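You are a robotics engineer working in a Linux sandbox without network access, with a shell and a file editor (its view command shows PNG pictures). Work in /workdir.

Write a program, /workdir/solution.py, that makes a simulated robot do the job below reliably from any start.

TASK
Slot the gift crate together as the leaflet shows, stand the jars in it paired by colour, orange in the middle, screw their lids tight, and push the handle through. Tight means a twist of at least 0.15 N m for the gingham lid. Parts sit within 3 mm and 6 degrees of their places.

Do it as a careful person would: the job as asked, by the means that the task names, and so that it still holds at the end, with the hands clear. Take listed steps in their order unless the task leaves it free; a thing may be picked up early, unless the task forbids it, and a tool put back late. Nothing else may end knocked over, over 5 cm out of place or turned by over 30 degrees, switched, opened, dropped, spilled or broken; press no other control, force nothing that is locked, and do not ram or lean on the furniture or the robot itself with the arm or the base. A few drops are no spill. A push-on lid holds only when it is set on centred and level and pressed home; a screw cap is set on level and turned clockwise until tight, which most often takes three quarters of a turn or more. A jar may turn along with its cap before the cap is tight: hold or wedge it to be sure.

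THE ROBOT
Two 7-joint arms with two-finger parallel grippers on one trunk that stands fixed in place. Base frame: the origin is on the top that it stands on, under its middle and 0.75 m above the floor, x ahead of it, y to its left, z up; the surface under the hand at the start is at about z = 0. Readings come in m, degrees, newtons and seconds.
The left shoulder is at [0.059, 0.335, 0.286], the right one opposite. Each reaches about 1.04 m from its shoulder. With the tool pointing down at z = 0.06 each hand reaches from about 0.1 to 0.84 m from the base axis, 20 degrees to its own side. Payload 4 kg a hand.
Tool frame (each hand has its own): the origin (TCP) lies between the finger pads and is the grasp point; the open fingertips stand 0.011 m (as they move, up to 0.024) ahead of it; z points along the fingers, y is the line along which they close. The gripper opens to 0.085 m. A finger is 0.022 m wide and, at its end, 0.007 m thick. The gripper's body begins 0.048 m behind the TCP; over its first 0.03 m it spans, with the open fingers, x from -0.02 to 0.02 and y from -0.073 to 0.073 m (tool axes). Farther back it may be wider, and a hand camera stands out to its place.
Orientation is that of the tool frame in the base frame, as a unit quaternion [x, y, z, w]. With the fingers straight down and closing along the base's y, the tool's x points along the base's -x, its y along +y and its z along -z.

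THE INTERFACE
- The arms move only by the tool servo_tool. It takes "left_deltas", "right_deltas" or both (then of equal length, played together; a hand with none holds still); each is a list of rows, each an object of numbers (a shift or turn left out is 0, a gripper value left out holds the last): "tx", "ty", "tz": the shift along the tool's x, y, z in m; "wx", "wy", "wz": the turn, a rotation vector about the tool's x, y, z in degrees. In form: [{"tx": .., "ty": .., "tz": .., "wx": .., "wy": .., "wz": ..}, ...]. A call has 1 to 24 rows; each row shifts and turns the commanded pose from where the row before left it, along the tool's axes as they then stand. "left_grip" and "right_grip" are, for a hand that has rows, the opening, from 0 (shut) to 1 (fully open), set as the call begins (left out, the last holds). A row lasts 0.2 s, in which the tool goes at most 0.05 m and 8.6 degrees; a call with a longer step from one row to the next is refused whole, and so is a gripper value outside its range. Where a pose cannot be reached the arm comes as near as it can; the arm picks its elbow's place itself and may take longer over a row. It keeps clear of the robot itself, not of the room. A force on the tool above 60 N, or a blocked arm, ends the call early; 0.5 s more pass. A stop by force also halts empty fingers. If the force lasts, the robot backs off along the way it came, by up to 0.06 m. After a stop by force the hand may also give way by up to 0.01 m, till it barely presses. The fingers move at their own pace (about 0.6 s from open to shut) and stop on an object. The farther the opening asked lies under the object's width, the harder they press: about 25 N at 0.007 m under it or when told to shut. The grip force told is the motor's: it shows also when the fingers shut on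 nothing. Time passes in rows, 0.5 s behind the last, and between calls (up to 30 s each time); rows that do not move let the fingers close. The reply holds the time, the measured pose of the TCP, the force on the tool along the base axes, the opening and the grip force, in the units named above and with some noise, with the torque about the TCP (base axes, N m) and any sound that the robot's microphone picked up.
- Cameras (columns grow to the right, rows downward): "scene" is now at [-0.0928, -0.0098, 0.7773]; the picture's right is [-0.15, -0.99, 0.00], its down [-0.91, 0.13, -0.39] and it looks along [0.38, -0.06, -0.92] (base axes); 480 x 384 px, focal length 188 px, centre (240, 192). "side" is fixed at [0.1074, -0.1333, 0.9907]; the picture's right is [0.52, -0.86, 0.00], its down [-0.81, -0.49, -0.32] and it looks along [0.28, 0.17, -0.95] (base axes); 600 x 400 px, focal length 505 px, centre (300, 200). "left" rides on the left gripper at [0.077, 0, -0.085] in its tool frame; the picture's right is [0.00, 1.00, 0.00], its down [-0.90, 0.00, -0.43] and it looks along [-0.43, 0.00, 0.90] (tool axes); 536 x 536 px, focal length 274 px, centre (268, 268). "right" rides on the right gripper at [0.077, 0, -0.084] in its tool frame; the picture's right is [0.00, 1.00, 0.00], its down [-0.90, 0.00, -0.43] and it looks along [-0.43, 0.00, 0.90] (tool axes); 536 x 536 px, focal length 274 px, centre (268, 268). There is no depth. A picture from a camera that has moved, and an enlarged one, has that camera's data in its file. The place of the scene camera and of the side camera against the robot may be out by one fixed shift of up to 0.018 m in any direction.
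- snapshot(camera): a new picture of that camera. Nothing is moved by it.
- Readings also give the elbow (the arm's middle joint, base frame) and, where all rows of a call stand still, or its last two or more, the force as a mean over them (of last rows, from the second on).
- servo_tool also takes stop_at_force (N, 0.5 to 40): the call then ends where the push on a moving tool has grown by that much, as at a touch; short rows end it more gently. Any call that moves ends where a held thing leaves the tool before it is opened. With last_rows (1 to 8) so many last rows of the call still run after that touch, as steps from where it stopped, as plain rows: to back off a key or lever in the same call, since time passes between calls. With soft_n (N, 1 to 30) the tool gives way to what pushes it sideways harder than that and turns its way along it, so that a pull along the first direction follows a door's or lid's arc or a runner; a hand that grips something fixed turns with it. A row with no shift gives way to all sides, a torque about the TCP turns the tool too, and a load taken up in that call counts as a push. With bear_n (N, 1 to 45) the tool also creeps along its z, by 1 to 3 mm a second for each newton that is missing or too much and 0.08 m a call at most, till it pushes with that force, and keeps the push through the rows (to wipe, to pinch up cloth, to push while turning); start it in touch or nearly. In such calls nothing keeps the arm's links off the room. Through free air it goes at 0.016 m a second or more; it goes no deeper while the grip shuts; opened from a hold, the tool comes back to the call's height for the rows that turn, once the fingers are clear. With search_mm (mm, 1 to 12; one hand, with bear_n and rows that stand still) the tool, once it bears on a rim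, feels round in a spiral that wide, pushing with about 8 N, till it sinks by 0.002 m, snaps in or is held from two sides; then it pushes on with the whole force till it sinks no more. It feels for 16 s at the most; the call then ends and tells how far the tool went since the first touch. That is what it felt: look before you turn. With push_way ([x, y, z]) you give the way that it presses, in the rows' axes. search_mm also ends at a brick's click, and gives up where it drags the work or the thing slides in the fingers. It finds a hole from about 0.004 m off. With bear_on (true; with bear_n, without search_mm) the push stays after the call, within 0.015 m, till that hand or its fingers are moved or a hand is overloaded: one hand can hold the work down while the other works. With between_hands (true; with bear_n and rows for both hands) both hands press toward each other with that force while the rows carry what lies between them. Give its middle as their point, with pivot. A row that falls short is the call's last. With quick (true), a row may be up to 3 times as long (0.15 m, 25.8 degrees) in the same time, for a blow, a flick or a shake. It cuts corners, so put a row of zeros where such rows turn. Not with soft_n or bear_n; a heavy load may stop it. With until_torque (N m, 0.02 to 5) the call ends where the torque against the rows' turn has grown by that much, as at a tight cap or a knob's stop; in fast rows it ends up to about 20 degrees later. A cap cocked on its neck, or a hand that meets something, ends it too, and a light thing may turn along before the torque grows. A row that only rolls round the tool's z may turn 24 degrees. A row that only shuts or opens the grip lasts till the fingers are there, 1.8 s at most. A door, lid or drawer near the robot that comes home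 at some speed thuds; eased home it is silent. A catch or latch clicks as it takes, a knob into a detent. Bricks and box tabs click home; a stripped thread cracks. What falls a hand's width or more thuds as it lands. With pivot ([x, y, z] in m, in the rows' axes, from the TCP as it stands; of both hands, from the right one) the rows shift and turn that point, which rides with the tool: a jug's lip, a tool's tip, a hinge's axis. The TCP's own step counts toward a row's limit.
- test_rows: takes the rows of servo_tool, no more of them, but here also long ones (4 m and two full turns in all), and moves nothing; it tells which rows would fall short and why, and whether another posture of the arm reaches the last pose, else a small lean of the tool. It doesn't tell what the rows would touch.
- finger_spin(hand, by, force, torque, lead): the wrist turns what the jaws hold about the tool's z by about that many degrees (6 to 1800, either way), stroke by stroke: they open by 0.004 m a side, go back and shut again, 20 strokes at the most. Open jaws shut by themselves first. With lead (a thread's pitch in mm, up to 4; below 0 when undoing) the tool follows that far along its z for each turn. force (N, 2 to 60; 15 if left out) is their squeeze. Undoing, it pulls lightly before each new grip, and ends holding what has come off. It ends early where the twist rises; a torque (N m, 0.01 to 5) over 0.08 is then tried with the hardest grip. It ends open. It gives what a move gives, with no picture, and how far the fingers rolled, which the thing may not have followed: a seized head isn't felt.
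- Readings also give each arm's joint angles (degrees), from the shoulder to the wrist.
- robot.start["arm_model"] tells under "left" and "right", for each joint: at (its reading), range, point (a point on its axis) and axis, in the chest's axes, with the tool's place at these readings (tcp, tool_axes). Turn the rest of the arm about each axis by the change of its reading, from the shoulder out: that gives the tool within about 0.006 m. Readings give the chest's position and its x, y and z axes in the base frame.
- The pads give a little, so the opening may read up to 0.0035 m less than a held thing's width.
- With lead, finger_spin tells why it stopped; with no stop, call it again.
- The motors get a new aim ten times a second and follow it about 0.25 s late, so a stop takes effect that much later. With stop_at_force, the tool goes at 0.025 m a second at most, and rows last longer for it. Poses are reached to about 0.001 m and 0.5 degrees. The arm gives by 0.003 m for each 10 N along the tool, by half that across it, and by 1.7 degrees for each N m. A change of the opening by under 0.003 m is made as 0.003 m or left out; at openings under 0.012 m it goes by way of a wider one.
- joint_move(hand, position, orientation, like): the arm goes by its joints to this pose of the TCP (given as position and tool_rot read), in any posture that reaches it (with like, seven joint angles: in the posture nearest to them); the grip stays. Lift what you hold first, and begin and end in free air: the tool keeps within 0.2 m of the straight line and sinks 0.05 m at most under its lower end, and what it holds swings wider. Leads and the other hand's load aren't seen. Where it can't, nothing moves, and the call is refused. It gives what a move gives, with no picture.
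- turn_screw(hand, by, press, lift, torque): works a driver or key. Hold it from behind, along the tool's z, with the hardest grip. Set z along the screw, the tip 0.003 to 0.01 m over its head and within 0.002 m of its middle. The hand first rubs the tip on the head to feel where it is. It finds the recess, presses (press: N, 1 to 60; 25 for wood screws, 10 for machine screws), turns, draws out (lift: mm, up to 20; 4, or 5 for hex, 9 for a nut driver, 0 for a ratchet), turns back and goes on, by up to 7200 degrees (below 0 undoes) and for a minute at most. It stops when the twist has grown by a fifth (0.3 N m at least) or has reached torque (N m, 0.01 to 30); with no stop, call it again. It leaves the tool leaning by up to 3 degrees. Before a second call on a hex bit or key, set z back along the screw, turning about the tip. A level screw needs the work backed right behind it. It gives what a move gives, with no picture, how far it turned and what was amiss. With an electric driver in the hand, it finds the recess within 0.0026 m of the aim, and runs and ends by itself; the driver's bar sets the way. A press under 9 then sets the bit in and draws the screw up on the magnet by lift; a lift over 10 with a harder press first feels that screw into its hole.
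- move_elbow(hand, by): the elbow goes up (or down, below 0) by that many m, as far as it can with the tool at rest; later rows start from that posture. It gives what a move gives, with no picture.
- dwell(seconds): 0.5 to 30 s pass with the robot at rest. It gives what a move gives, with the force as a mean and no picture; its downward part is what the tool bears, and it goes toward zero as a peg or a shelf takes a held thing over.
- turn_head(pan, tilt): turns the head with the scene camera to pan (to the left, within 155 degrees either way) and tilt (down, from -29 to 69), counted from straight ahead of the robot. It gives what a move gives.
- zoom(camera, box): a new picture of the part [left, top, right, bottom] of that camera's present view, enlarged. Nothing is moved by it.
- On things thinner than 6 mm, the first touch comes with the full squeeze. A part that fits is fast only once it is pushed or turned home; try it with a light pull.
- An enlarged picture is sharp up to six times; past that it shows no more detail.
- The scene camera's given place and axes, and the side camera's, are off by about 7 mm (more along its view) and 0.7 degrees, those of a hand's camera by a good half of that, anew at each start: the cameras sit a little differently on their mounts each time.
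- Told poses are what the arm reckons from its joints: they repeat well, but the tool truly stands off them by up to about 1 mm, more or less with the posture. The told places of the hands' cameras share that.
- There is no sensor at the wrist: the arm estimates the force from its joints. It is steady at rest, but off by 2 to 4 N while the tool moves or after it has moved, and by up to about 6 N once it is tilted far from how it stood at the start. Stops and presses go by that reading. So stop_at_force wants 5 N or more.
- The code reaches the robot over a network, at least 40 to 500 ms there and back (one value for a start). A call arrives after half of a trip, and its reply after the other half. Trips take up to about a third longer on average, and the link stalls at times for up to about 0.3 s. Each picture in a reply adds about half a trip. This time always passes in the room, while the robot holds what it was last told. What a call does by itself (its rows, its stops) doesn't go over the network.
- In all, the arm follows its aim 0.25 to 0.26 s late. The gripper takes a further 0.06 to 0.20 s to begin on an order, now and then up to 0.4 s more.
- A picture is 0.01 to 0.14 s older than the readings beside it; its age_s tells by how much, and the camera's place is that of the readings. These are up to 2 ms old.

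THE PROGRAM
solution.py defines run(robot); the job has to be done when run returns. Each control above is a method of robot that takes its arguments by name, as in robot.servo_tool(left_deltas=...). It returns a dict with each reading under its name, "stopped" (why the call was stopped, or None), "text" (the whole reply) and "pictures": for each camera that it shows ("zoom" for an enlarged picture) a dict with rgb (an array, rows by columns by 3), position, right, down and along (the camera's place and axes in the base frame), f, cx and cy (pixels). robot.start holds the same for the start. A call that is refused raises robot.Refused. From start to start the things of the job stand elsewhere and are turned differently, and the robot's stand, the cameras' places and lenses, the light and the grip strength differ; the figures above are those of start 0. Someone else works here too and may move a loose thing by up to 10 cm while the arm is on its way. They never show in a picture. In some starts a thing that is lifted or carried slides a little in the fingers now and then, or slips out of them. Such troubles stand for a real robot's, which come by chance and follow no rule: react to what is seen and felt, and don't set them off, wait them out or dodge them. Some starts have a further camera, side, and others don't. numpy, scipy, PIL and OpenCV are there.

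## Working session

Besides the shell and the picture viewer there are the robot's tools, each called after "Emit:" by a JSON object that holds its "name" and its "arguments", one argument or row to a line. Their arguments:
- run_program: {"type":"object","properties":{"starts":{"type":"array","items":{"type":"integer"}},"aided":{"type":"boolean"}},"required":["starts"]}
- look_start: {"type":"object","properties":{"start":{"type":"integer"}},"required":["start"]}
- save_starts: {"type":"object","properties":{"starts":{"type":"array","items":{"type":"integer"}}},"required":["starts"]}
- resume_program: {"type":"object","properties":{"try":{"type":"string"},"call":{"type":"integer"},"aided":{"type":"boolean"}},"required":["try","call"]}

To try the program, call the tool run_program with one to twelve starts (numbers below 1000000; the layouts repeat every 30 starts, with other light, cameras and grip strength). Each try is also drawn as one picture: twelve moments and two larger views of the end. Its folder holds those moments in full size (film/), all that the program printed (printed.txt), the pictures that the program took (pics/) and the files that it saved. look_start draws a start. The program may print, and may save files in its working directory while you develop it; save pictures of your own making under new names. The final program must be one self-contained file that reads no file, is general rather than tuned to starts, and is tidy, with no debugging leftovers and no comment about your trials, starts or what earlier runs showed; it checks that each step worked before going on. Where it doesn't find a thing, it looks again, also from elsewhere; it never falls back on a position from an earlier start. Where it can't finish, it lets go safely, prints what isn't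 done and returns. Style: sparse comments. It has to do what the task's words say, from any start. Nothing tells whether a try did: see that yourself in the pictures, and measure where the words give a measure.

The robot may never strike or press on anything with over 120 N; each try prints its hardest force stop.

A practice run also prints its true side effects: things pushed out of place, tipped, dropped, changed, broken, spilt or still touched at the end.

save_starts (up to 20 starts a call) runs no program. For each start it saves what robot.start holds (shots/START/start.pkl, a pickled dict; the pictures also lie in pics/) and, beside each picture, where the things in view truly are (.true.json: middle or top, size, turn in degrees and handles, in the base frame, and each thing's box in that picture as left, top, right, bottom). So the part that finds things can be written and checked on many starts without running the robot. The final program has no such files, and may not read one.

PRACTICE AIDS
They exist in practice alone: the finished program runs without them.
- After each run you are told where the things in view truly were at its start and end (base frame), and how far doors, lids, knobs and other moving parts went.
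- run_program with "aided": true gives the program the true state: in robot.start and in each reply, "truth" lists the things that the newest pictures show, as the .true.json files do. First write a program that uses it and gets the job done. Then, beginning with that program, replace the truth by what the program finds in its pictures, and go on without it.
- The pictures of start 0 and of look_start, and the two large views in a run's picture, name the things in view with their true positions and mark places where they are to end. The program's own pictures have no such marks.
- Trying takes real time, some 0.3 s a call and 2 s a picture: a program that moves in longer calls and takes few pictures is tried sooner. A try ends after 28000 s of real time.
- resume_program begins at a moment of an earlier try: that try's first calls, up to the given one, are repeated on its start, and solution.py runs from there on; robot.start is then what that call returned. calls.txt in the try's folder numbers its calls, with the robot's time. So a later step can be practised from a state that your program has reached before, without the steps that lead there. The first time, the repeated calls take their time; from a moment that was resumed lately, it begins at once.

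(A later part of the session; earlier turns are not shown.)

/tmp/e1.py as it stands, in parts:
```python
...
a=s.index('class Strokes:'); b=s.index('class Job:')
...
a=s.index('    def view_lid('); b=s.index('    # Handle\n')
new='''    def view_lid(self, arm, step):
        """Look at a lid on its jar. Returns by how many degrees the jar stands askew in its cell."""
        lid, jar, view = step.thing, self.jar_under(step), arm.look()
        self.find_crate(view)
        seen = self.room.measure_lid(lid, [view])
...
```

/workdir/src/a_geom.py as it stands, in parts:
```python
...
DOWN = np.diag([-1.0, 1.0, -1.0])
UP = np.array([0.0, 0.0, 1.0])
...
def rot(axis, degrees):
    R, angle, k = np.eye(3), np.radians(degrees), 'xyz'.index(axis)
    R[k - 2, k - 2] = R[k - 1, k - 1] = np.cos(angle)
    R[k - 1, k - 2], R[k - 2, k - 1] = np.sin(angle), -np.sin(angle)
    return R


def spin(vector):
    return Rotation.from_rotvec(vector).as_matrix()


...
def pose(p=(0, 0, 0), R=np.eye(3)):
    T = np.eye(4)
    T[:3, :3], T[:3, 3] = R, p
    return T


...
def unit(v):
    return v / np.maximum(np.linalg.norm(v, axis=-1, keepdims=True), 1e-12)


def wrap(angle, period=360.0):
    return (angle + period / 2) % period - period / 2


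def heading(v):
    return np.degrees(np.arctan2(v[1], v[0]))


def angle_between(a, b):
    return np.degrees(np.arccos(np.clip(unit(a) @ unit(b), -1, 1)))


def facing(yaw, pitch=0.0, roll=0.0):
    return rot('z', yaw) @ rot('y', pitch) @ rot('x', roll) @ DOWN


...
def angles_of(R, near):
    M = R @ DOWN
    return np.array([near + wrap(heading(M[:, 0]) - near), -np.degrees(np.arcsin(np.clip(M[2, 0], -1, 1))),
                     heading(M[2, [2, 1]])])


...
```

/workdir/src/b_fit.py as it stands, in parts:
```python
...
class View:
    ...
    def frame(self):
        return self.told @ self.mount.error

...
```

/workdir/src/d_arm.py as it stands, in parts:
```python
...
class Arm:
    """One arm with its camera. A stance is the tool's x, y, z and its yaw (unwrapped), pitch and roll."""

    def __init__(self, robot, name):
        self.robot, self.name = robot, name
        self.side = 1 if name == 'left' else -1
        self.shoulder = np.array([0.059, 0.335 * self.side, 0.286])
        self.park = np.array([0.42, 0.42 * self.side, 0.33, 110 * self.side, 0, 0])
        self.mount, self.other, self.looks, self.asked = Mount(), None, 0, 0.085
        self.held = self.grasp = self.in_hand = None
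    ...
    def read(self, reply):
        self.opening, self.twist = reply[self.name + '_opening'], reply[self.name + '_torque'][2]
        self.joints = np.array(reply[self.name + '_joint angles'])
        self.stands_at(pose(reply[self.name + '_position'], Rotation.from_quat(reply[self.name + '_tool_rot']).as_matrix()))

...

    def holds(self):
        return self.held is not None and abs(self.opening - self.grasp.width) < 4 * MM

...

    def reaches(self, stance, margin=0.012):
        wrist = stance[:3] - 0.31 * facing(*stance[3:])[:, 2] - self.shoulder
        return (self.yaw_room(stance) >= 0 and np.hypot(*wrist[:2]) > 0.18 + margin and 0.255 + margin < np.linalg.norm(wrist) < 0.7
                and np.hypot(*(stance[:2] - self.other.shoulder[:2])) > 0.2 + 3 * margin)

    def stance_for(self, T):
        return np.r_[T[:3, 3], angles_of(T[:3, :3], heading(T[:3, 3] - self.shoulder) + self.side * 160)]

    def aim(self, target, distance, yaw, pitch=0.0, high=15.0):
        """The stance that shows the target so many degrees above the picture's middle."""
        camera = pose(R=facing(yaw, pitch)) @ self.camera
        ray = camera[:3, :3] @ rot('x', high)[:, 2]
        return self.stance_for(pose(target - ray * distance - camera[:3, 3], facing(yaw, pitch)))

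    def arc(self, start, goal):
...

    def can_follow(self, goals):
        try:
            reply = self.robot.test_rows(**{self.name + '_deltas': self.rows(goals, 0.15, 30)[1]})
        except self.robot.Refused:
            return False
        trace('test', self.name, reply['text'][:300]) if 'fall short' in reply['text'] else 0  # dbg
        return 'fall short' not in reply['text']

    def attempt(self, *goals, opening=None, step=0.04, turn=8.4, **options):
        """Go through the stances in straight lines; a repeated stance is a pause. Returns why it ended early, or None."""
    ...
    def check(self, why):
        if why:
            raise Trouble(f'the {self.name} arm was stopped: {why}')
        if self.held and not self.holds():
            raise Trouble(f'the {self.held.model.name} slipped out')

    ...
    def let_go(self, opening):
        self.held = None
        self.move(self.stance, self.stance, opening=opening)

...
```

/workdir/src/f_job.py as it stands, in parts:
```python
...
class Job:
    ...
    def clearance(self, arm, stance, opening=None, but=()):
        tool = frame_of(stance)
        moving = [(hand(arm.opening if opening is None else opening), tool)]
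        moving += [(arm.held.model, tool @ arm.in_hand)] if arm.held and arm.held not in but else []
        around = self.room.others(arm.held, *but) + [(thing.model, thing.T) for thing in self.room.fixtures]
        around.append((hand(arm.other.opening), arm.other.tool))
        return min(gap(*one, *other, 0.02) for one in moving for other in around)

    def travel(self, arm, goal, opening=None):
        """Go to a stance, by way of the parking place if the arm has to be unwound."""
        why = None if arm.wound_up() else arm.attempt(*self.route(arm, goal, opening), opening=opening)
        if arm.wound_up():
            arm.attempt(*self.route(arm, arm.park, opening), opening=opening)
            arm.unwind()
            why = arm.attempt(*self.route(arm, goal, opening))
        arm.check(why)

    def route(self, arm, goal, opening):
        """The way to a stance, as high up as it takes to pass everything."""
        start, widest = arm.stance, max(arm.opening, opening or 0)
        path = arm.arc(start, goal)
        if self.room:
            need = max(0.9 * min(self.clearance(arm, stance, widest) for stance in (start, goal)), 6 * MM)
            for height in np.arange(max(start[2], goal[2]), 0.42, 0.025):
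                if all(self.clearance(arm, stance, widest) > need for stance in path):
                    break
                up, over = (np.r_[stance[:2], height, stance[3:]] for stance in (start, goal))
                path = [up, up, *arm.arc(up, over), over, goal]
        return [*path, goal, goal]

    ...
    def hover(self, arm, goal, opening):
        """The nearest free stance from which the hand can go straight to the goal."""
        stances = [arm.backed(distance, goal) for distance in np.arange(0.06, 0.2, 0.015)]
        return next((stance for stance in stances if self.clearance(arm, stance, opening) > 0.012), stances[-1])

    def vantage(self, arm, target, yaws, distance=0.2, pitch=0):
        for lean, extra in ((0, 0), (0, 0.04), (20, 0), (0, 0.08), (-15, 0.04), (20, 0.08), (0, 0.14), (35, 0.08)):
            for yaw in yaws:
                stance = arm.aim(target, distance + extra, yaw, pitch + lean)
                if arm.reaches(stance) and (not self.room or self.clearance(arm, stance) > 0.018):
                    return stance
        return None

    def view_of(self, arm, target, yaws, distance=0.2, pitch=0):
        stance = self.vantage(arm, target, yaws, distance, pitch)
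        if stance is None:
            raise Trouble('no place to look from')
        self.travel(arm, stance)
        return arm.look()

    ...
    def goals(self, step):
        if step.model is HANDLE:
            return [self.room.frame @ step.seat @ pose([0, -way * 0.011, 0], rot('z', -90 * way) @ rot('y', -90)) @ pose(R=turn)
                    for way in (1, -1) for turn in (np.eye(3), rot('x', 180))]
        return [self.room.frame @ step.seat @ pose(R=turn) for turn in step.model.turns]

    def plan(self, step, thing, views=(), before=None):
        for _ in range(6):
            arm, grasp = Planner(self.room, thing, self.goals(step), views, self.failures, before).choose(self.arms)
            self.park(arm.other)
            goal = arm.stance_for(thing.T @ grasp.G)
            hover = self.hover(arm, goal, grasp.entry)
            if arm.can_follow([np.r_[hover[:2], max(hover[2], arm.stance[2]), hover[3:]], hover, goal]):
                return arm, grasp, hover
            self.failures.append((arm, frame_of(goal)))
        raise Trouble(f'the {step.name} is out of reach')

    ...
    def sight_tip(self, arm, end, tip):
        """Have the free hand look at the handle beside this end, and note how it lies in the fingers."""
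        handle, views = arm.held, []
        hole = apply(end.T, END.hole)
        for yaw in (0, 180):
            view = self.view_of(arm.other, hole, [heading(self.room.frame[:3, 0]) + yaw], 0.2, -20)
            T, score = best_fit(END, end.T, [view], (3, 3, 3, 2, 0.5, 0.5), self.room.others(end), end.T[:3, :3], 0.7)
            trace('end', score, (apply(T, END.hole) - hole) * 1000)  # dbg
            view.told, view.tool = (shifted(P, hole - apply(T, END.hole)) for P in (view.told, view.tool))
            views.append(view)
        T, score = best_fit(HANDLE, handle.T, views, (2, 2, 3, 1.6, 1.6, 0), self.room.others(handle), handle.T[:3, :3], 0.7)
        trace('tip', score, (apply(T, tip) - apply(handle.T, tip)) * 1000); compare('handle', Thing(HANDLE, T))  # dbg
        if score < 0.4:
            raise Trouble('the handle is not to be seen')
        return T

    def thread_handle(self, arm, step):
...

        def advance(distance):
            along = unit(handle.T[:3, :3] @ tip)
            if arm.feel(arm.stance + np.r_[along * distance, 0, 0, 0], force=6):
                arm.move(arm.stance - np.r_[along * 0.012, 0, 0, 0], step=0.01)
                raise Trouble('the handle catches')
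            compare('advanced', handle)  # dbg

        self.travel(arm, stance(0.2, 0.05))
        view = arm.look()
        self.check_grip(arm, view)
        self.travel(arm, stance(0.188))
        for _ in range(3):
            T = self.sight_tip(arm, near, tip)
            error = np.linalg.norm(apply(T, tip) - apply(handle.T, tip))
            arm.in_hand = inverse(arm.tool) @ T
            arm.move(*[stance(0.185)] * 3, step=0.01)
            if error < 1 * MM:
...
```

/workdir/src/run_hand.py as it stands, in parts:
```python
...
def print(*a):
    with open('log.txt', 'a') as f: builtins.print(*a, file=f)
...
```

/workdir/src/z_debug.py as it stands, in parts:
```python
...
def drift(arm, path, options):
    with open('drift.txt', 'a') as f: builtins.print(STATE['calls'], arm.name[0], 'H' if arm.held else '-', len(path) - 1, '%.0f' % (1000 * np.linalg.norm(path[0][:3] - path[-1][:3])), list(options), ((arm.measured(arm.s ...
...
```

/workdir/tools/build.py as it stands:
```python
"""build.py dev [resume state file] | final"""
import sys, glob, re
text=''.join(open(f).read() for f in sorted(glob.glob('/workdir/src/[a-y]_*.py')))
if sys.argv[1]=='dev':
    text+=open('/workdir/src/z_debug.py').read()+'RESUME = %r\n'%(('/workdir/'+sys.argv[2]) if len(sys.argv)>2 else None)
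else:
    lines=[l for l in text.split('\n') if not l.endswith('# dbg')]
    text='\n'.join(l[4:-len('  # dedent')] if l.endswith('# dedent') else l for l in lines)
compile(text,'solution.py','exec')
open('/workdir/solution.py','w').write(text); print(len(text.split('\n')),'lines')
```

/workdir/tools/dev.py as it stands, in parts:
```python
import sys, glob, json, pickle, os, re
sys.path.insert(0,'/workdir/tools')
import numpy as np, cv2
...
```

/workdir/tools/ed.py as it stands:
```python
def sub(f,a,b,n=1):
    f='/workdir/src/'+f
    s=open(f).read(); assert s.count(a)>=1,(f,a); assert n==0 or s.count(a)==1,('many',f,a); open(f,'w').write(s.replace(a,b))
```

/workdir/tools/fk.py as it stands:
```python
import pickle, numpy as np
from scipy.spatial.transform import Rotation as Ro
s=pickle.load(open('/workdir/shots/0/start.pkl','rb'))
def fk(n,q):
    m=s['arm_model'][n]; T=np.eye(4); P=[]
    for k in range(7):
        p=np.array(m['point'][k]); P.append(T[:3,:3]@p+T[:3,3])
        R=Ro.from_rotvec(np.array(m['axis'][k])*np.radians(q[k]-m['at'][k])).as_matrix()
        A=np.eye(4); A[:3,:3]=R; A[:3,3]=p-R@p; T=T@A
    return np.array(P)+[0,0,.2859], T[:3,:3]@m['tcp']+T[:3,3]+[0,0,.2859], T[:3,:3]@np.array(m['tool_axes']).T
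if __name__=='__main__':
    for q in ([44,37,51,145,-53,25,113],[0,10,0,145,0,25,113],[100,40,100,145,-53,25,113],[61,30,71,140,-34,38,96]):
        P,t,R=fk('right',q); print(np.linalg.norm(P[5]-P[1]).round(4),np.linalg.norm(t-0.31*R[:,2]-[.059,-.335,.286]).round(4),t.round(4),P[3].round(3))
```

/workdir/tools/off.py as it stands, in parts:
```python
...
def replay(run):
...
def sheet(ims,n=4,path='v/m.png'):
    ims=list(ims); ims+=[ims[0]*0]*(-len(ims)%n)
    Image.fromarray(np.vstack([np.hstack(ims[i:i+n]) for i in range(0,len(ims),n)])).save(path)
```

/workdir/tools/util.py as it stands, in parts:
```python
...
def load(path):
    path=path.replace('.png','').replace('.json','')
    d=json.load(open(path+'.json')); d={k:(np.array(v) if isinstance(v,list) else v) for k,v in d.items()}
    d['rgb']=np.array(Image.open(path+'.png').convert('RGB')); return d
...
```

```bash
cd /workdir; cat > tools/t3.py <<'EOF'
import re,glob,sys,numpy as np
from fk import fk
sys.path.insert(0,'/workdir'); from solution import unit,angle_between,heading,UP,wrap
rows=[]
for f in sorted(glob.glob('/workdir/runs/0*/drift.txt')):
    for l in open(f):
        m=re.findall(r'\[([^\[\]]*)\]',l)
        if len(m)==3 and len(m[2].split())==7 and 'look' in l:
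            n='left' if l.split()[1]=='l' else 'right'; q=np.array(m[2].split(),float)
            if q[1]>0: rows.append((n,q))
out=[]
for n,q in rows:
    side=1 if n=='left' else -1
    P,t,R=fk(n,q); S,E,W=P[1],P[3],P[5]; a=unit(W-S); up=unit(UP-a*a[2]); o=np.cross(up,a)*side
    sw=np.degrees(np.arctan2((E-S)@o,(E-S)@up)); d=np.linalg.norm(W-S)
    def model(sw):
        c=(d*d+.42**2-.315**2)/(2*d); e=S+a*c+np.sqrt(.42**2-c*c)*(up*np.cos(np.radians(sw))+o*np.sin(np.radians(sw)))
        f=unit(W-e)@R
        return np.degrees(np.arccos(f[2])), heading(f)
    out.append((side,d,np.degrees(np.arcsin(a[2])),heading(a)*side,angle_between(R[:,2],-UP),sw,q[5],model(sw)[0],model(-45)[0],q[6],model(sw)[1],model(-45)[1]))
np.set_printoptions(precision=2,suppress=True,linewidth=200,threshold=100000)
out=np.array(out); u=np.unique(np.round(out[:,:5]/[1,.02,8,10,8]),axis=0,return_index=True)[1]
print(out[u])
EOF
cd tools; python3 t3.py
```

```text
[[  -1.      0.29   21.07  -66.5    20.21    8.15   43.     43.8    48.85 -172.   -173.39  -97.28]
 [  -1.      0.28   25.12  -10.18    8.72  -31.51   38.     37.65   46.45   96.     94.01  109.37]
 [  -1.      0.28   21.72   18.26   19.6    -9.14   44.     43.77   66.53  176.    174.22 -151.27]
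 [  -1.      0.27   32.94    8.57    0.24  -13.39   35.     34.95   53.47  135.    132.79  170.58]
 [  -1.      0.29   31.07    6.43    0.8   -12.62   36.     35.92   55.01  162.    159.86 -162.45]
 [  -1.      0.33   12.81  -20.54   25.75   42.75   59.     59.94   64.17  -52.    -52.93   48.86]
 [  -1.      0.33   21.16  -16.16    0.6   -21.2    37.     36.59   53.29   82.     80.05  103.94]
 [  -1.      0.32   21.9    -0.62    0.32  -32.34   44.     43.36   53.13   51.     49.46   60.04]
 [  -1.      0.32   27.81    6.64    0.31  -16.48   39.     38.79   56.14  106.    104.04  134.9 ]
 [  -1.      0.35   16.72  -15.01   19.69   22.43   50.     50.63   66.76  148.    146.62 -136.31]
 [  -1.      0.36   24.23   -9.26    0.49  -11.96   40.     39.88   58.3   138.    136.09  171.67]
 [  -1.      0.36   31.25    5.99   19.62   -2.55   63.     63.02   79.83  166.    164.62 -155.33]
 [  -1.      0.35   37.77   -7.18    0.54   73.19   84.     85.1    64.99   12.     11.45  130.67]
 [  -1.      0.35   37.41   -4.11    1.54   75.87   84.     85.11   65.79   13.     12.47  134.24]
 [  -1.      0.4    17.66  -48.33    0.62   58.05   67.     68.15   57.12  -21.    -21.42   91.53]
 [  -1.      0.43   15.61  -53.61    0.62  -45.55   60.     59.2    58.8    39.     37.94   37.58]
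 [  -1.      0.42   16.4   -42.45    0.23  -29.52   49.     48.42   58.67   89.     87.57  100.  ]
 [  -1.      0.41   23.59  -47.74    0.44   66.39   77.     78.13   62.77   12.     11.56  120.86]
 [  -1.      0.43   16.27  -53.22    0.32  -32.44   52.     51.38   59.68   91.     89.66   99.28]
 [  -1.      0.44   20.88  -53.08    0.65  -45.11   64.     63.26   63.18   39.     37.92   37.85]
 [  -1.      0.44   21.75  -42.54    0.01  -29.33   55.     54.5    63.79   85.     83.63   96.22]
 [  -1.      0.47   15.02  -47.08    0.49  -24.77   50.     49.53   61.26   80.     78.53   94.75]
 [  -1.      0.46   27.14  -52.34    0.48  -45.16   71.     70.35   70.25   34.     32.91   32.8 ]
 [  -1.      0.48   18.56  -57.33    1.05  -24.05   55.     54.6    65.61   59.     57.59   74.24]
 [  -1.      0.48   19.64  -47.1     0.62  -36.45   61.     60.38   65.47   34.     32.8    38.81]
 [  -1.      0.49   23.33  -47.67    0.43  -35.81   65.     64.44   69.46   31.     29.8    36.34]
 [  -1.      0.49   14.13  -63.23   27.03   54.84   96.     97.07   69.09   -6.     -6.56   70.3 ]
 [  -1.      0.49   23.77  -56.13    0.85  -23.83   60.     59.63   69.94   57.     55.66   71.88]
 [  -1.      0.5    25.04  -46.86    0.65  -18.37   61.     60.77   72.14  106.    104.63  125.69]
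 [  -1.      0.51   19.63  -62.87   27.71   54.64  102.    103.02   76.81   -2.     -2.65   70.83]
 [  -1.      0.53   13.72  -27.52    1.32   71.64   82.     83.15   65.98   13.     12.68   99.97]
 [  -1.      0.61   15.22  -33.05    0.69   80.49   94.     95.16   76.51   88.     87.74  155.4 ]
 [   1.      0.4    17.57  -47.63    0.17   46.36   57.     58.08   57.29  -19.     19.61  -87.1 ]
 [   1.      0.41   24.03  -48.15    0.36   46.69   63.     64.02   62.33  -15.     15.71  -81.75]
 [   1.      0.51   16.43  -74.86    0.36   50.53   69.     70.02   66.83  -34.     34.67  -47.33]
 [   1.      0.51   28.8   -68.32   19.55   -1.69   56.     56.53   59.45  105.   -103.7  -145.66]
 [   1.      0.51   17.75  -51.58    0.4    57.25   75.     76.05   68.22   10.     -9.43  -93.12]
 [   1.      0.51   28.61  -67.29   19.91   10.41   61.     61.75   59.76   94.    -92.93 -144.8 ]
 [   1.      0.51   28.73  -67.21   20.64   60.94   93.     94.15   59.35   68.    -67.72 -145.4 ]
 [   1.      0.54   12.02  -75.5     0.29   63.9    77.     78.11   66.21   32.    -31.58 -114.16]
 [   1.      0.53   19.81  -52.84    0.41   57.68   78.     79.04   70.97   12.    -11.41  -90.62]
 [   1.      0.53   23.4   -50.88    0.38   57.21   81.     82.01   74.56   14.    -13.36  -90.24]
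 [   1.      0.62   23.35  -47.64   19.95   -1.84   90.     89.79  103.67  -41.     42.19   19.63]
 [   1.      0.62   23.37  -47.63   20.34   -3.21   90.     89.75  103.75  -41.     42.18   20.68]]
```

```bash
cd /workdir; cat > /tmp/e1.py <<'EOF'
import sys; sys.path.insert(0,'/workdir/tools')
from ed import sub
sub('a_geom.py','''def facing(yaw, pitch=0.0, roll=0.0):
    return rot('z', yaw) @ rot('y', pitch) @ rot('x', roll) @ DOWN
''','''def facing(yaw, lean_x=0.0, lean_y=0.0):
    return spin(np.radians([lean_x, lean_y, 0])) @ rot('z', yaw) @ DOWN
''')
sub('a_geom.py','''    M = R @ DOWN
    return np.array([near + wrap(heading(M[:, 0]) - near), -np.degrees(np.arcsin(np.clip(M[2, 0], -1, 1))),
                     heading(M[2, [2, 1]])])
''','''    lean = unit(np.cross(R[:, 2], UP)) * angle_between(R[:, 2], -UP)
    return np.r_[near + wrap(heading(spin(-np.radians(lean)) @ -R[:, 0]) - near), lean[:2]]
''')
sub('d_arm.py','''        camera = pose(R=facing(yaw, pitch)) @ self.camera
        ray = camera[:3, :3] @ rot('x', high)[:, 2]
        return self.stance_for(pose(target - ray * distance - camera[:3, 3], facing(yaw, pitch)))
''','''        R = rot('z', yaw) @ rot('y', pitch) @ DOWN
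        camera = pose(R=R) @ self.camera
        return self.stance_for(pose(target - camera[:3, :3] @ rot('x', high)[:, 2] * distance - camera[:3, 3], R))
''')
sub('d_arm.py',"A stance is the tool's x, y, z and its yaw (unwrapped), pitch and roll.","A stance is the tool's x, y, z, its yaw (unwrapped) and its lean about the base's x and y.")
sub('d_arm.py','''    def reaches(self, stance, margin=0.012):
        wrist = stance[:3] - 0.31 * facing(*stance[3:])[:, 2] - self.shoulder
''','''    def wrist(self, stance):
        """Where the wrist is, seen from the shoulder."""
        return stance[:3] - 0.31 * facing(*stance[3:])[:, 2] - self.shoulder

    def cramped(self, stance):
        return np.linalg.norm(self.wrist(stance)) < 0.255

    def reaches(self, stance, margin=0.012):
        wrist = self.wrist(stance)
''')
sub('d_arm.py','''    def can_follow(self, goals):
        try:
            reply = self.robot.test_rows(**{self.name + '_deltas': self.rows(goals, 0.15, 30)[1]})
''','''    def can_follow(self, goals):
        try:
            reply = self.robot.test_rows(**{self.name + '_deltas': self.rows(goals[::-1 - len(goals) // 12][::-1], 0.3, 60)[1]})
''')
sub('d_arm.py','''    def holds(self):''','''    def raise_elbow(self):
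        self.read(self.robot.move_elbow(hand=self.name, by=0.2))

    def holds(self):''')
sub('f_job.py','''            why = arm.attempt(*self.route(arm, goal, opening))
        arm.check(why)
''','''            why = arm.attempt(*self.route(arm, goal, opening))
        if why == 'out of reach':
            arm.raise_elbow()
            why = arm.attempt(*self.route(arm, goal, opening))
        arm.check(why)
''')
sub('f_job.py',"if all(self.clearance(arm, stance, widest) > need for stance in path):","if not any(map(arm.cramped, path)) and all(self.clearance(arm, stance, widest) > need for stance in path):")
sub('f_job.py',"if arm.can_follow([np.r_[hover[:2], max(hover[2], arm.stance[2]), hover[3:]], hover, goal]):","if arm.can_follow([*self.route(arm, hover, grasp.entry), goal]):")
sub('f_job.py','''    def vantage(self, arm, target, yaws, distance=0.2, pitch=0):''','''    def vantage(self, arm, target, yaws, distance=0.2, pitch=0, high=15):''')
sub('f_job.py',"stance = arm.aim(target, distance + extra, yaw, pitch + lean)","stance = arm.aim(target, distance + extra, yaw, pitch + lean, high)")
sub('f_job.py','''    def view_of(self, arm, target, yaws, distance=0.2, pitch=0):
        stance = self.vantage(arm, target, yaws, distance, pitch)
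''','''    def view_of(self, arm, target, yaws, distance=0.2, pitch=0, high=15):
        stance = self.vantage(arm, target, yaws, distance, pitch, high)
''')
sub('f_job.py','''        for yaw in (0, 180):
            view = self.view_of(arm.other, hole, [heading(self.room.frame[:3, 0]) + yaw], 0.2, -20)
''','''        for yaw in sorted(heading(self.room.frame[:3, 0]) + np.array([0, 180]), key=lambda yaw: abs(wrap(yaw - arm.other.stance[3]))):
            view = self.view_of(arm.other, hole, [yaw], 0.19, -5, -8)
''')
sub('f_job.py','''        self.travel(arm, stance(0.2, 0.05))
''','''        arm.other.let_go(0.085)
        self.travel(arm, stance(0.2, 0.05))
''')
EOF
python3 /tmp/e1.py && python3 tools/build.py dev runs/024_start4/state19.pkl; python3 - <<'EOF'
import sys; sys.path.insert(0,'/workdir/tools')
import os; os.chdir('/workdir')
from off import *
for s in ([30,10,-20],[-200,50,40],[100,0,0]):
    print(angles_of(facing(*s),s[0]+20))
import pickle
print([ (a[0]) for a in pickle.load(open('runs/024_start4/state19.pkl','rb'))['arms']])
vs=[v for v in replay('runs/024_start4') if v.call<775]
print([v.call for v in vs])
sheet([v.rgb.astype(np.uint8) for v in vs][:6],3)
EOF
```

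```text
1992 lines
[ 30.  10. -20.]
[-200.   50.   40.]
[100.   0.  -0.]
[array([  0.42,   0.42,   0.33, 110.  ,   0.  ,   0.  ]), array([  0.3132,  -0.055 ,   0.1399, -67.5129,  -0.0258,   0.1267])]
[738, 743, 745, 747, 750, 768, 773]
```

View /workdir/v/m.png

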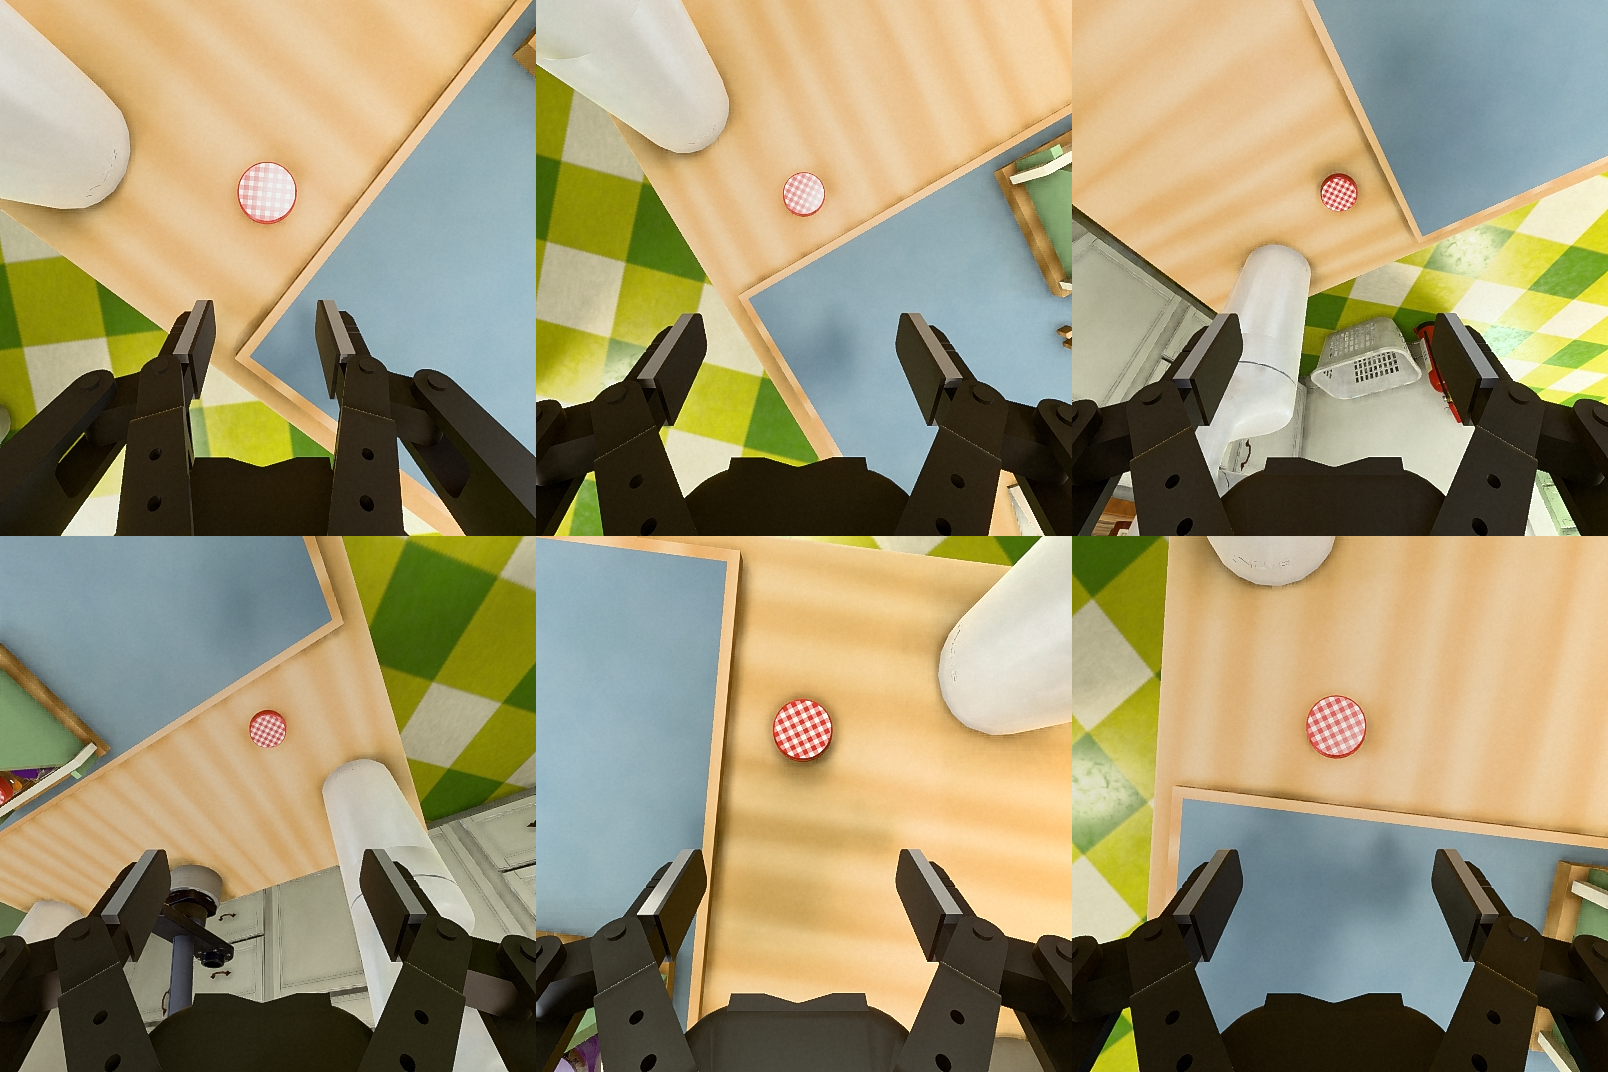

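Emit:
{"name": "resume_program", "arguments": {
  "try": "runs/024_start4",
  "call": 845,
  "aided": true
}}

```text
start 4: the program crashed; ended at 1941 s after 191 calls; force stops 0; side effects: gc handle is still touched; picture: runs/025_start4/film.png
truly, at the start (base frame, m): crate end middle [0.348, 0.22, 0.072], turned -90.0 degrees; crate side middle [0.515, 0.27, 0.028], turned -90.0 degrees; short divider middle [0.455, 0.07, 0.024], turned -90.0 degrees; crate end middle [0.292, 0.22, 0.072], turned -90.0 degrees; crate side middle [0.463, 0.27, 0.028], turned -90.0 degrees; short divider middle [0.455, -0.07, 0.024], turned -90.0 degrees; long divider middle [0.408, 0.27, 0.024], turned -90.0 degrees; little cherry jam jar middle [0.513, -0.17, 0.035], turned -90.0 degrees; little cherry jam jar middle [0.437, -0.25, 0.035], turned -90.0 degrees; little apricot jam jar middle [0.533, -0.238, 0.035], turned -67.0 degrees; little apricot jam jar middle [0.437, -0.33, 0.035], turned -90.0 degrees; little grape jam jar middle [0.513, -0.33, 0.035], turned -90.0 degrees; little grape jam jar middle [0.437, -0.17, 0.035], turned -90.0 degrees; crate handle middle [0.515, 0.0, 0.023], turned 0.0 degrees; gingham lid middle [0.36, -0.155, 0.015], turned -143.0 degrees; gingham lid middle [0.196, -0.176, 0.006], turned 12.0 degrees
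truly, at the end (base frame, m): crate end middle [0.344, -0.051, 0.135], turned 179.0 degrees; crate side middle [0.287, 0.015, 0.075], turned -90.0 degrees; short divider middle [0.341, 0.01, 0.036], turned 1.0 degrees; crate end middle [0.344, 0.106, 0.076], turned 179.0 degrees; crate side middle [0.4, 0.014, 0.075], turned -90.0 degrees; short divider middle [0.344, -0.045, 0.036], turned -177.0 degrees; long divider middle [0.342, -0.018, 0.036], turned 92.0 degrees; little cherry jam jar middle [0.372, 0.039, 0.047], turned -76.0 degrees; little cherry jam jar middle [0.314, 0.036, 0.047], turned -89.0 degrees; little apricot jam jar middle [0.371, -0.016, 0.047], turned -88.0 degrees; little apricot jam jar middle [0.315, -0.018, 0.047], turned -178.0 degrees; little grape jam jar middle [0.378, -0.07, 0.047], turned 1.0 degrees; little grape jam jar middle [0.315, -0.073, 0.047], turned 91.0 degrees; crate handle middle [0.345, -0.131, 0.223], turned -106.0 degrees; gingham lid middle [0.372, 0.039, 0.071], turned 89.0 degrees; gingham lid middle [0.378, -0.07, 0.071], turned -119.0 degrees
handle: the handle catches
handle: the handle catches
handle: the handle catches
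handle: the handle is not to be seen
handle: the handle is not to be seen
handle: the handle catches
handle: the handle catches
Stopped: the handle would not go in
Traceback (most recent call last):
  File "solution.py", line 1988, in run
    plain_run(Spy(robot))
    ~~~~~~~~~^^^^^^^^^^^^
  File "solution.py", line 1917, in run
    job.withdraw()
    ~~~~~~~~~~~~^^
  File "solution.py", line 1908, in withdraw
    self.park(arm)
    ~~~~~~~~~^^^^^
  File "solution.py", line 1433, in park
    self.travel(arm, arm.park)
    ~~~~~~~~~~~^^^^^^^^^^^^^^^
  File "solution.py", line 1416, in travel
    arm.check(why)
    ~~~~~~~~~^^^^^
  File "solution.py", line 1084, in check
    raise Trouble(f'the {self.name} arm was stopped: {why}')
<run_path>.Trouble: the left arm was stopped: stopped in row 6 (left hand): the arm was blocked (hand on the other arm); the commanded pose is now the measured one
```

```bash
cd /workdir; d=$(ls -d runs/0* | tail -1); grep -v "stroke lid\|^[0-9 ]*crate" $d/log.txt | cut -c1-200 | head -90
```

```text
845 0 === step 19 handle real 120
845 0 plan handle 41.43 (right [  0.5156  -0.0908   0.0398 -89.9791  -0.0002  -0.    ] 0.026)
848 1532 seen handle err [ 1.1 -1.3  0.5] true [0.515 0.    0.023] yaw -90.1/0.0 tilt 89.7/90
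848 1532 plan handle 9.267 (right [  0.516   -0.0919   0.0387 -90.0864   0.3445  -0.0005] 0.026)
851 1536 seen handle err [ 1.5 -0.6 -1. ] true [0.515 0.    0.023] yaw -90.1/0.0 tilt 89.9/90
851 1536 plan handle 9.563 (right [  0.5163  -0.0912   0.0423 -90.1111   0.1157  -0.0002] 0.026)
855 1543 grip handle 0.0116 0.012
860 1550 held before handle err [ 1.5  0.1 -0.7] true [ 0.336 -0.209  0.173] yaw 98.3/-149.0 tilt 90.4/89
860 1550 held 0.95 handle err [ 1.   0.3 -0.9] true [ 0.336 -0.209  0.173] yaw 93.3/-149.0 tilt 90.9/89
863 1558 end 0.8776 [ 1.3448 -1.5018  0.0284]
866 1566 end 0.8649 [-0.3056 -1.7322 -0.8578]
866 1566 tip 0.9419 [-0.9503  1.6346  2.5195]
866 1566 handle handle err [0.1 2.3 0.9] true [ 0.337 -0.198  0.124] yaw -146.5/154.0 tilt 89.8/90
869 1569 end 0.8738 [-0.3592 -1.815  -0.6972]
872 1578 end 0.883 [ 0.0387 -1.4073 -1.1638]
872 1578 tip 0.9497 [ 0.1809  0.2278 -0.2738]
872 1578 handle handle err [0.8 1.9 1.1] true [ 0.337 -0.196  0.122] yaw -158.2/154.0 tilt 89.8/90
874 1582 advanced handle err [0.5 2.  0.9] true [ 0.338 -0.166  0.122] yaw 179.8/163.0 tilt 90.0/90
875 1587   .. stopped in row 10 (right hand): the force on the tool changed by as much as was asked (hand on the o  
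876 1588 TROUBLE the handle catches
884 1600 held before handle err [-0.1  1.5  2.1] true [ 0.338 -0.21   0.172] yaw -133.5/59.0 tilt 89.4/90
884 1600 held 0.95 handle err [ 0.7  0.  -0.1] true [ 0.338 -0.21   0.172] yaw -137.8/59.0 tilt 89.5/90
887 1603 end 0.4389 [ 0.5751 -1.313   4.1076]
890 1612 end 0.5239 [-0.2573 -5.2575 -0.4583]
890 1612 tip 0.6675 [-6.1152  0.5161  3.2561]
890 1612 handle handle err [-0.7  0.9 -4.3] true [ 0.337 -0.199  0.13 ] yaw -121.2/85.0 tilt 89.5/94
893 1618 end 0.4812 [-0.1563  2.121   6.3472]
896 1627 end 0.5538 [ 3.4643  4.1375 -3.2985]
896 1627 tip 0.6736 [ 4.4741 -3.1048  7.0706]
896 1627 handle handle err [-1.3 -1.1 -4.2] true [ 0.338 -0.197  0.129] yaw -97.7/82.0 tilt 86.2/94
899 1634 end 0.4875 [ 1.8216 -1.5325 -3.3261]
902 1643 end 0.5587 [-2.3884 -2.4542 -3.2088]
902 1643 tip 0.5628 [-3.4607  3.5443  4.87  ]
902 1643 handle handle err [-5.4  1.5 -6.2] true [ 0.34  -0.193  0.131] yaw -104.7/81.0 tilt 88.1/92
904 1650 advanced handle err [-4.3  1.6 -9.4] true [ 0.342 -0.167  0.132] yaw 145.7/77.0 tilt 90.2/92
905 1655   .. stopped in row 6 (right hand): the force on the tool changed by as much as was asked (hand on the ot  
906 1656 TROUBLE the handle catches
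914 1666 held before handle err [-5.   2.3  3.5] true [ 0.342 -0.211  0.169] yaw 179.1/-99.0 tilt 90.0/84
914 1666 held 0.27 handle err [-5.   2.3  3.5] true [ 0.342 -0.211  0.169] yaw 179.1/-99.0 tilt 90.0/84
917 1671 end 0.5017 [-1.3003 -1.9295 -5.9506]
920 1680 end 0.5549 [ 2.0838 -2.9527 -0.5379]
920 1680 tip 0.6733 [-2.3158 -0.2221  7.352 ]
920 1680 handle handle err [-5.9  1.7 -4. ] true [ 0.342 -0.2    0.131] yaw -96.8/43.0 tilt 88.1/92
923 1686 end 0.5408 [ 1.972   4.1776 -2.6199]
926 1695 end 0.5542 [-2.1668 -5.8744 -1.2082]
926 1695 tip 0.71 [-2.0862  1.8583  5.3175]
926 1695 handle handle err [-7.7  3.5 -4.3] true [ 0.343 -0.197  0.129] yaw -112.0/40.0 tilt 88.6/92
929 1701 end 0.583 [-3.7638  4.7764  4.0531]
932 1711 end 0.6403 [-2.6692  0.9739 -1.1442]
932 1711 tip 0.6279 [ 1.1833  4.0221 -2.9147]
932 1711 handle handle err [ -6.3   7.5 -10.2] true [ 0.346 -0.198  0.129] yaw -97.7/35.0 tilt 88.9/91
934 1718 advanced handle err [ -5.8   6.4 -11.7] true [ 0.344 -0.172  0.134] yaw 146.1/15.0 tilt 90.2/90
935 1725   .. stopped in row 11 (right hand): the force on the tool changed by as much as was asked; the commanded  
936 1726 TROUBLE the handle catches
944 1738 held before handle err [-6.1 13.1 21.4] true [ 0.343 -0.223  0.151] yaw 108.9/-90.0 tilt 90.4/68
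944 1738 held 0.31 handle err [-6.1 13.1 21.4] true [ 0.343 -0.223  0.151] yaw 108.9/-90.0 tilt 90.4/68
947 1742 end 0.51 [ 2.6452 -1.6611 -0.0502]
950 1753 end 0.5049 [-2.8332 -5.1239 -0.1739]
950 1753 tip 0.1591 [-4.606  -0.2492  0.9656]
950 1753 handle handle err [-8.3 12.8 23.3] true [ 0.345 -0.211  0.101] yaw 97.7/-90.0 tilt 90.8/68
950 1753 TROUBLE the handle is not to be seen
958 1765 held before handle err [-6.5 13.7 21.4] true [ 0.344 -0.223  0.151] yaw 111.2/-90.0 tilt 90.4/68
958 1765 held 0.34 handle err [-6.5 13.7 21.4] true [ 0.344 -0.223  0.151] yaw 111.2/-90.0 tilt 90.4/68
961 1770 end 0.4691 [0.7413 0.6248 0.627 ]
964 1781 end 0.5403 [ 0.1964  0.1632 -0.3479]
964 1781 tip 0.4515 [ 0.6495 10.3924  0.8672]
964 1781 handle handle [ 337.2 -186.8  121.8] y-105.79 tilt 88.8
967 1786 end 0.5114 [3.0413 0.5862 0.1171]
970 1798 end 0.4543 [-0.173   0.4929  1.6276]
970 1798 tip 0.3555 [ 8.149   0.0297 -3.2059]
970 1798 handle handle [ 340.4 -194.3  121.9] y99.68 tilt 91.7
970 1798 TROUBLE the handle is not to be seen
978 1810 held before handle [ 338.2 -209.2  172.6] y154.72 tilt 90.2
978 1810 held 0.33 handle [ 338.2 -209.2  172.6] y154.72 tilt 90.2
981 1814 end 0.474 [-2.7659  1.6679  2.2524]
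984 1825 end 0.519 [ 0.2888  0.3906 -0.2643]
984 1825 tip 0.4332 [-4.6292  7.3677 -1.6531]
984 1825 handle handle [ 336.8 -190.7  122.3] y111.30 tilt 91.0
987 1831 end 0.5001 [ 2.022  -2.1699 -3.7818]
990 1842 end 0.4028 [-0.087   2.7773  2.5726]
990 1842 tip 0.5095 [ 4.6744  5.1741 -5.1117]
990 1842 handle handle [ 344.1 -189.7  118.1] y123.45 tilt 90.3
993 1848 end 0.4351 [-0.5639  7.4476  2.2769]
996 1857 end 0.5144 [ 3.3892 -0.0128  0.7362]
996 1857 tip 0.4109 [-1.9161  1.218   2.6538]
996 1857 handle handle [ 335.3 -193.5  124.4] y-103.50 tilt 89.1
998 1862 advanced handle [ 338.3 -164.7  122.9] y170.75 tilt 90.0
999 1865   .. stopped in row 9 (right hand): the force on the tool changed by as much as was asked; the commanded   
1000 1866 TROUBLE the handle catches
1008 1876 held before handle [ 338.2 -209.   172.7] y161.80 tilt 90.1
```

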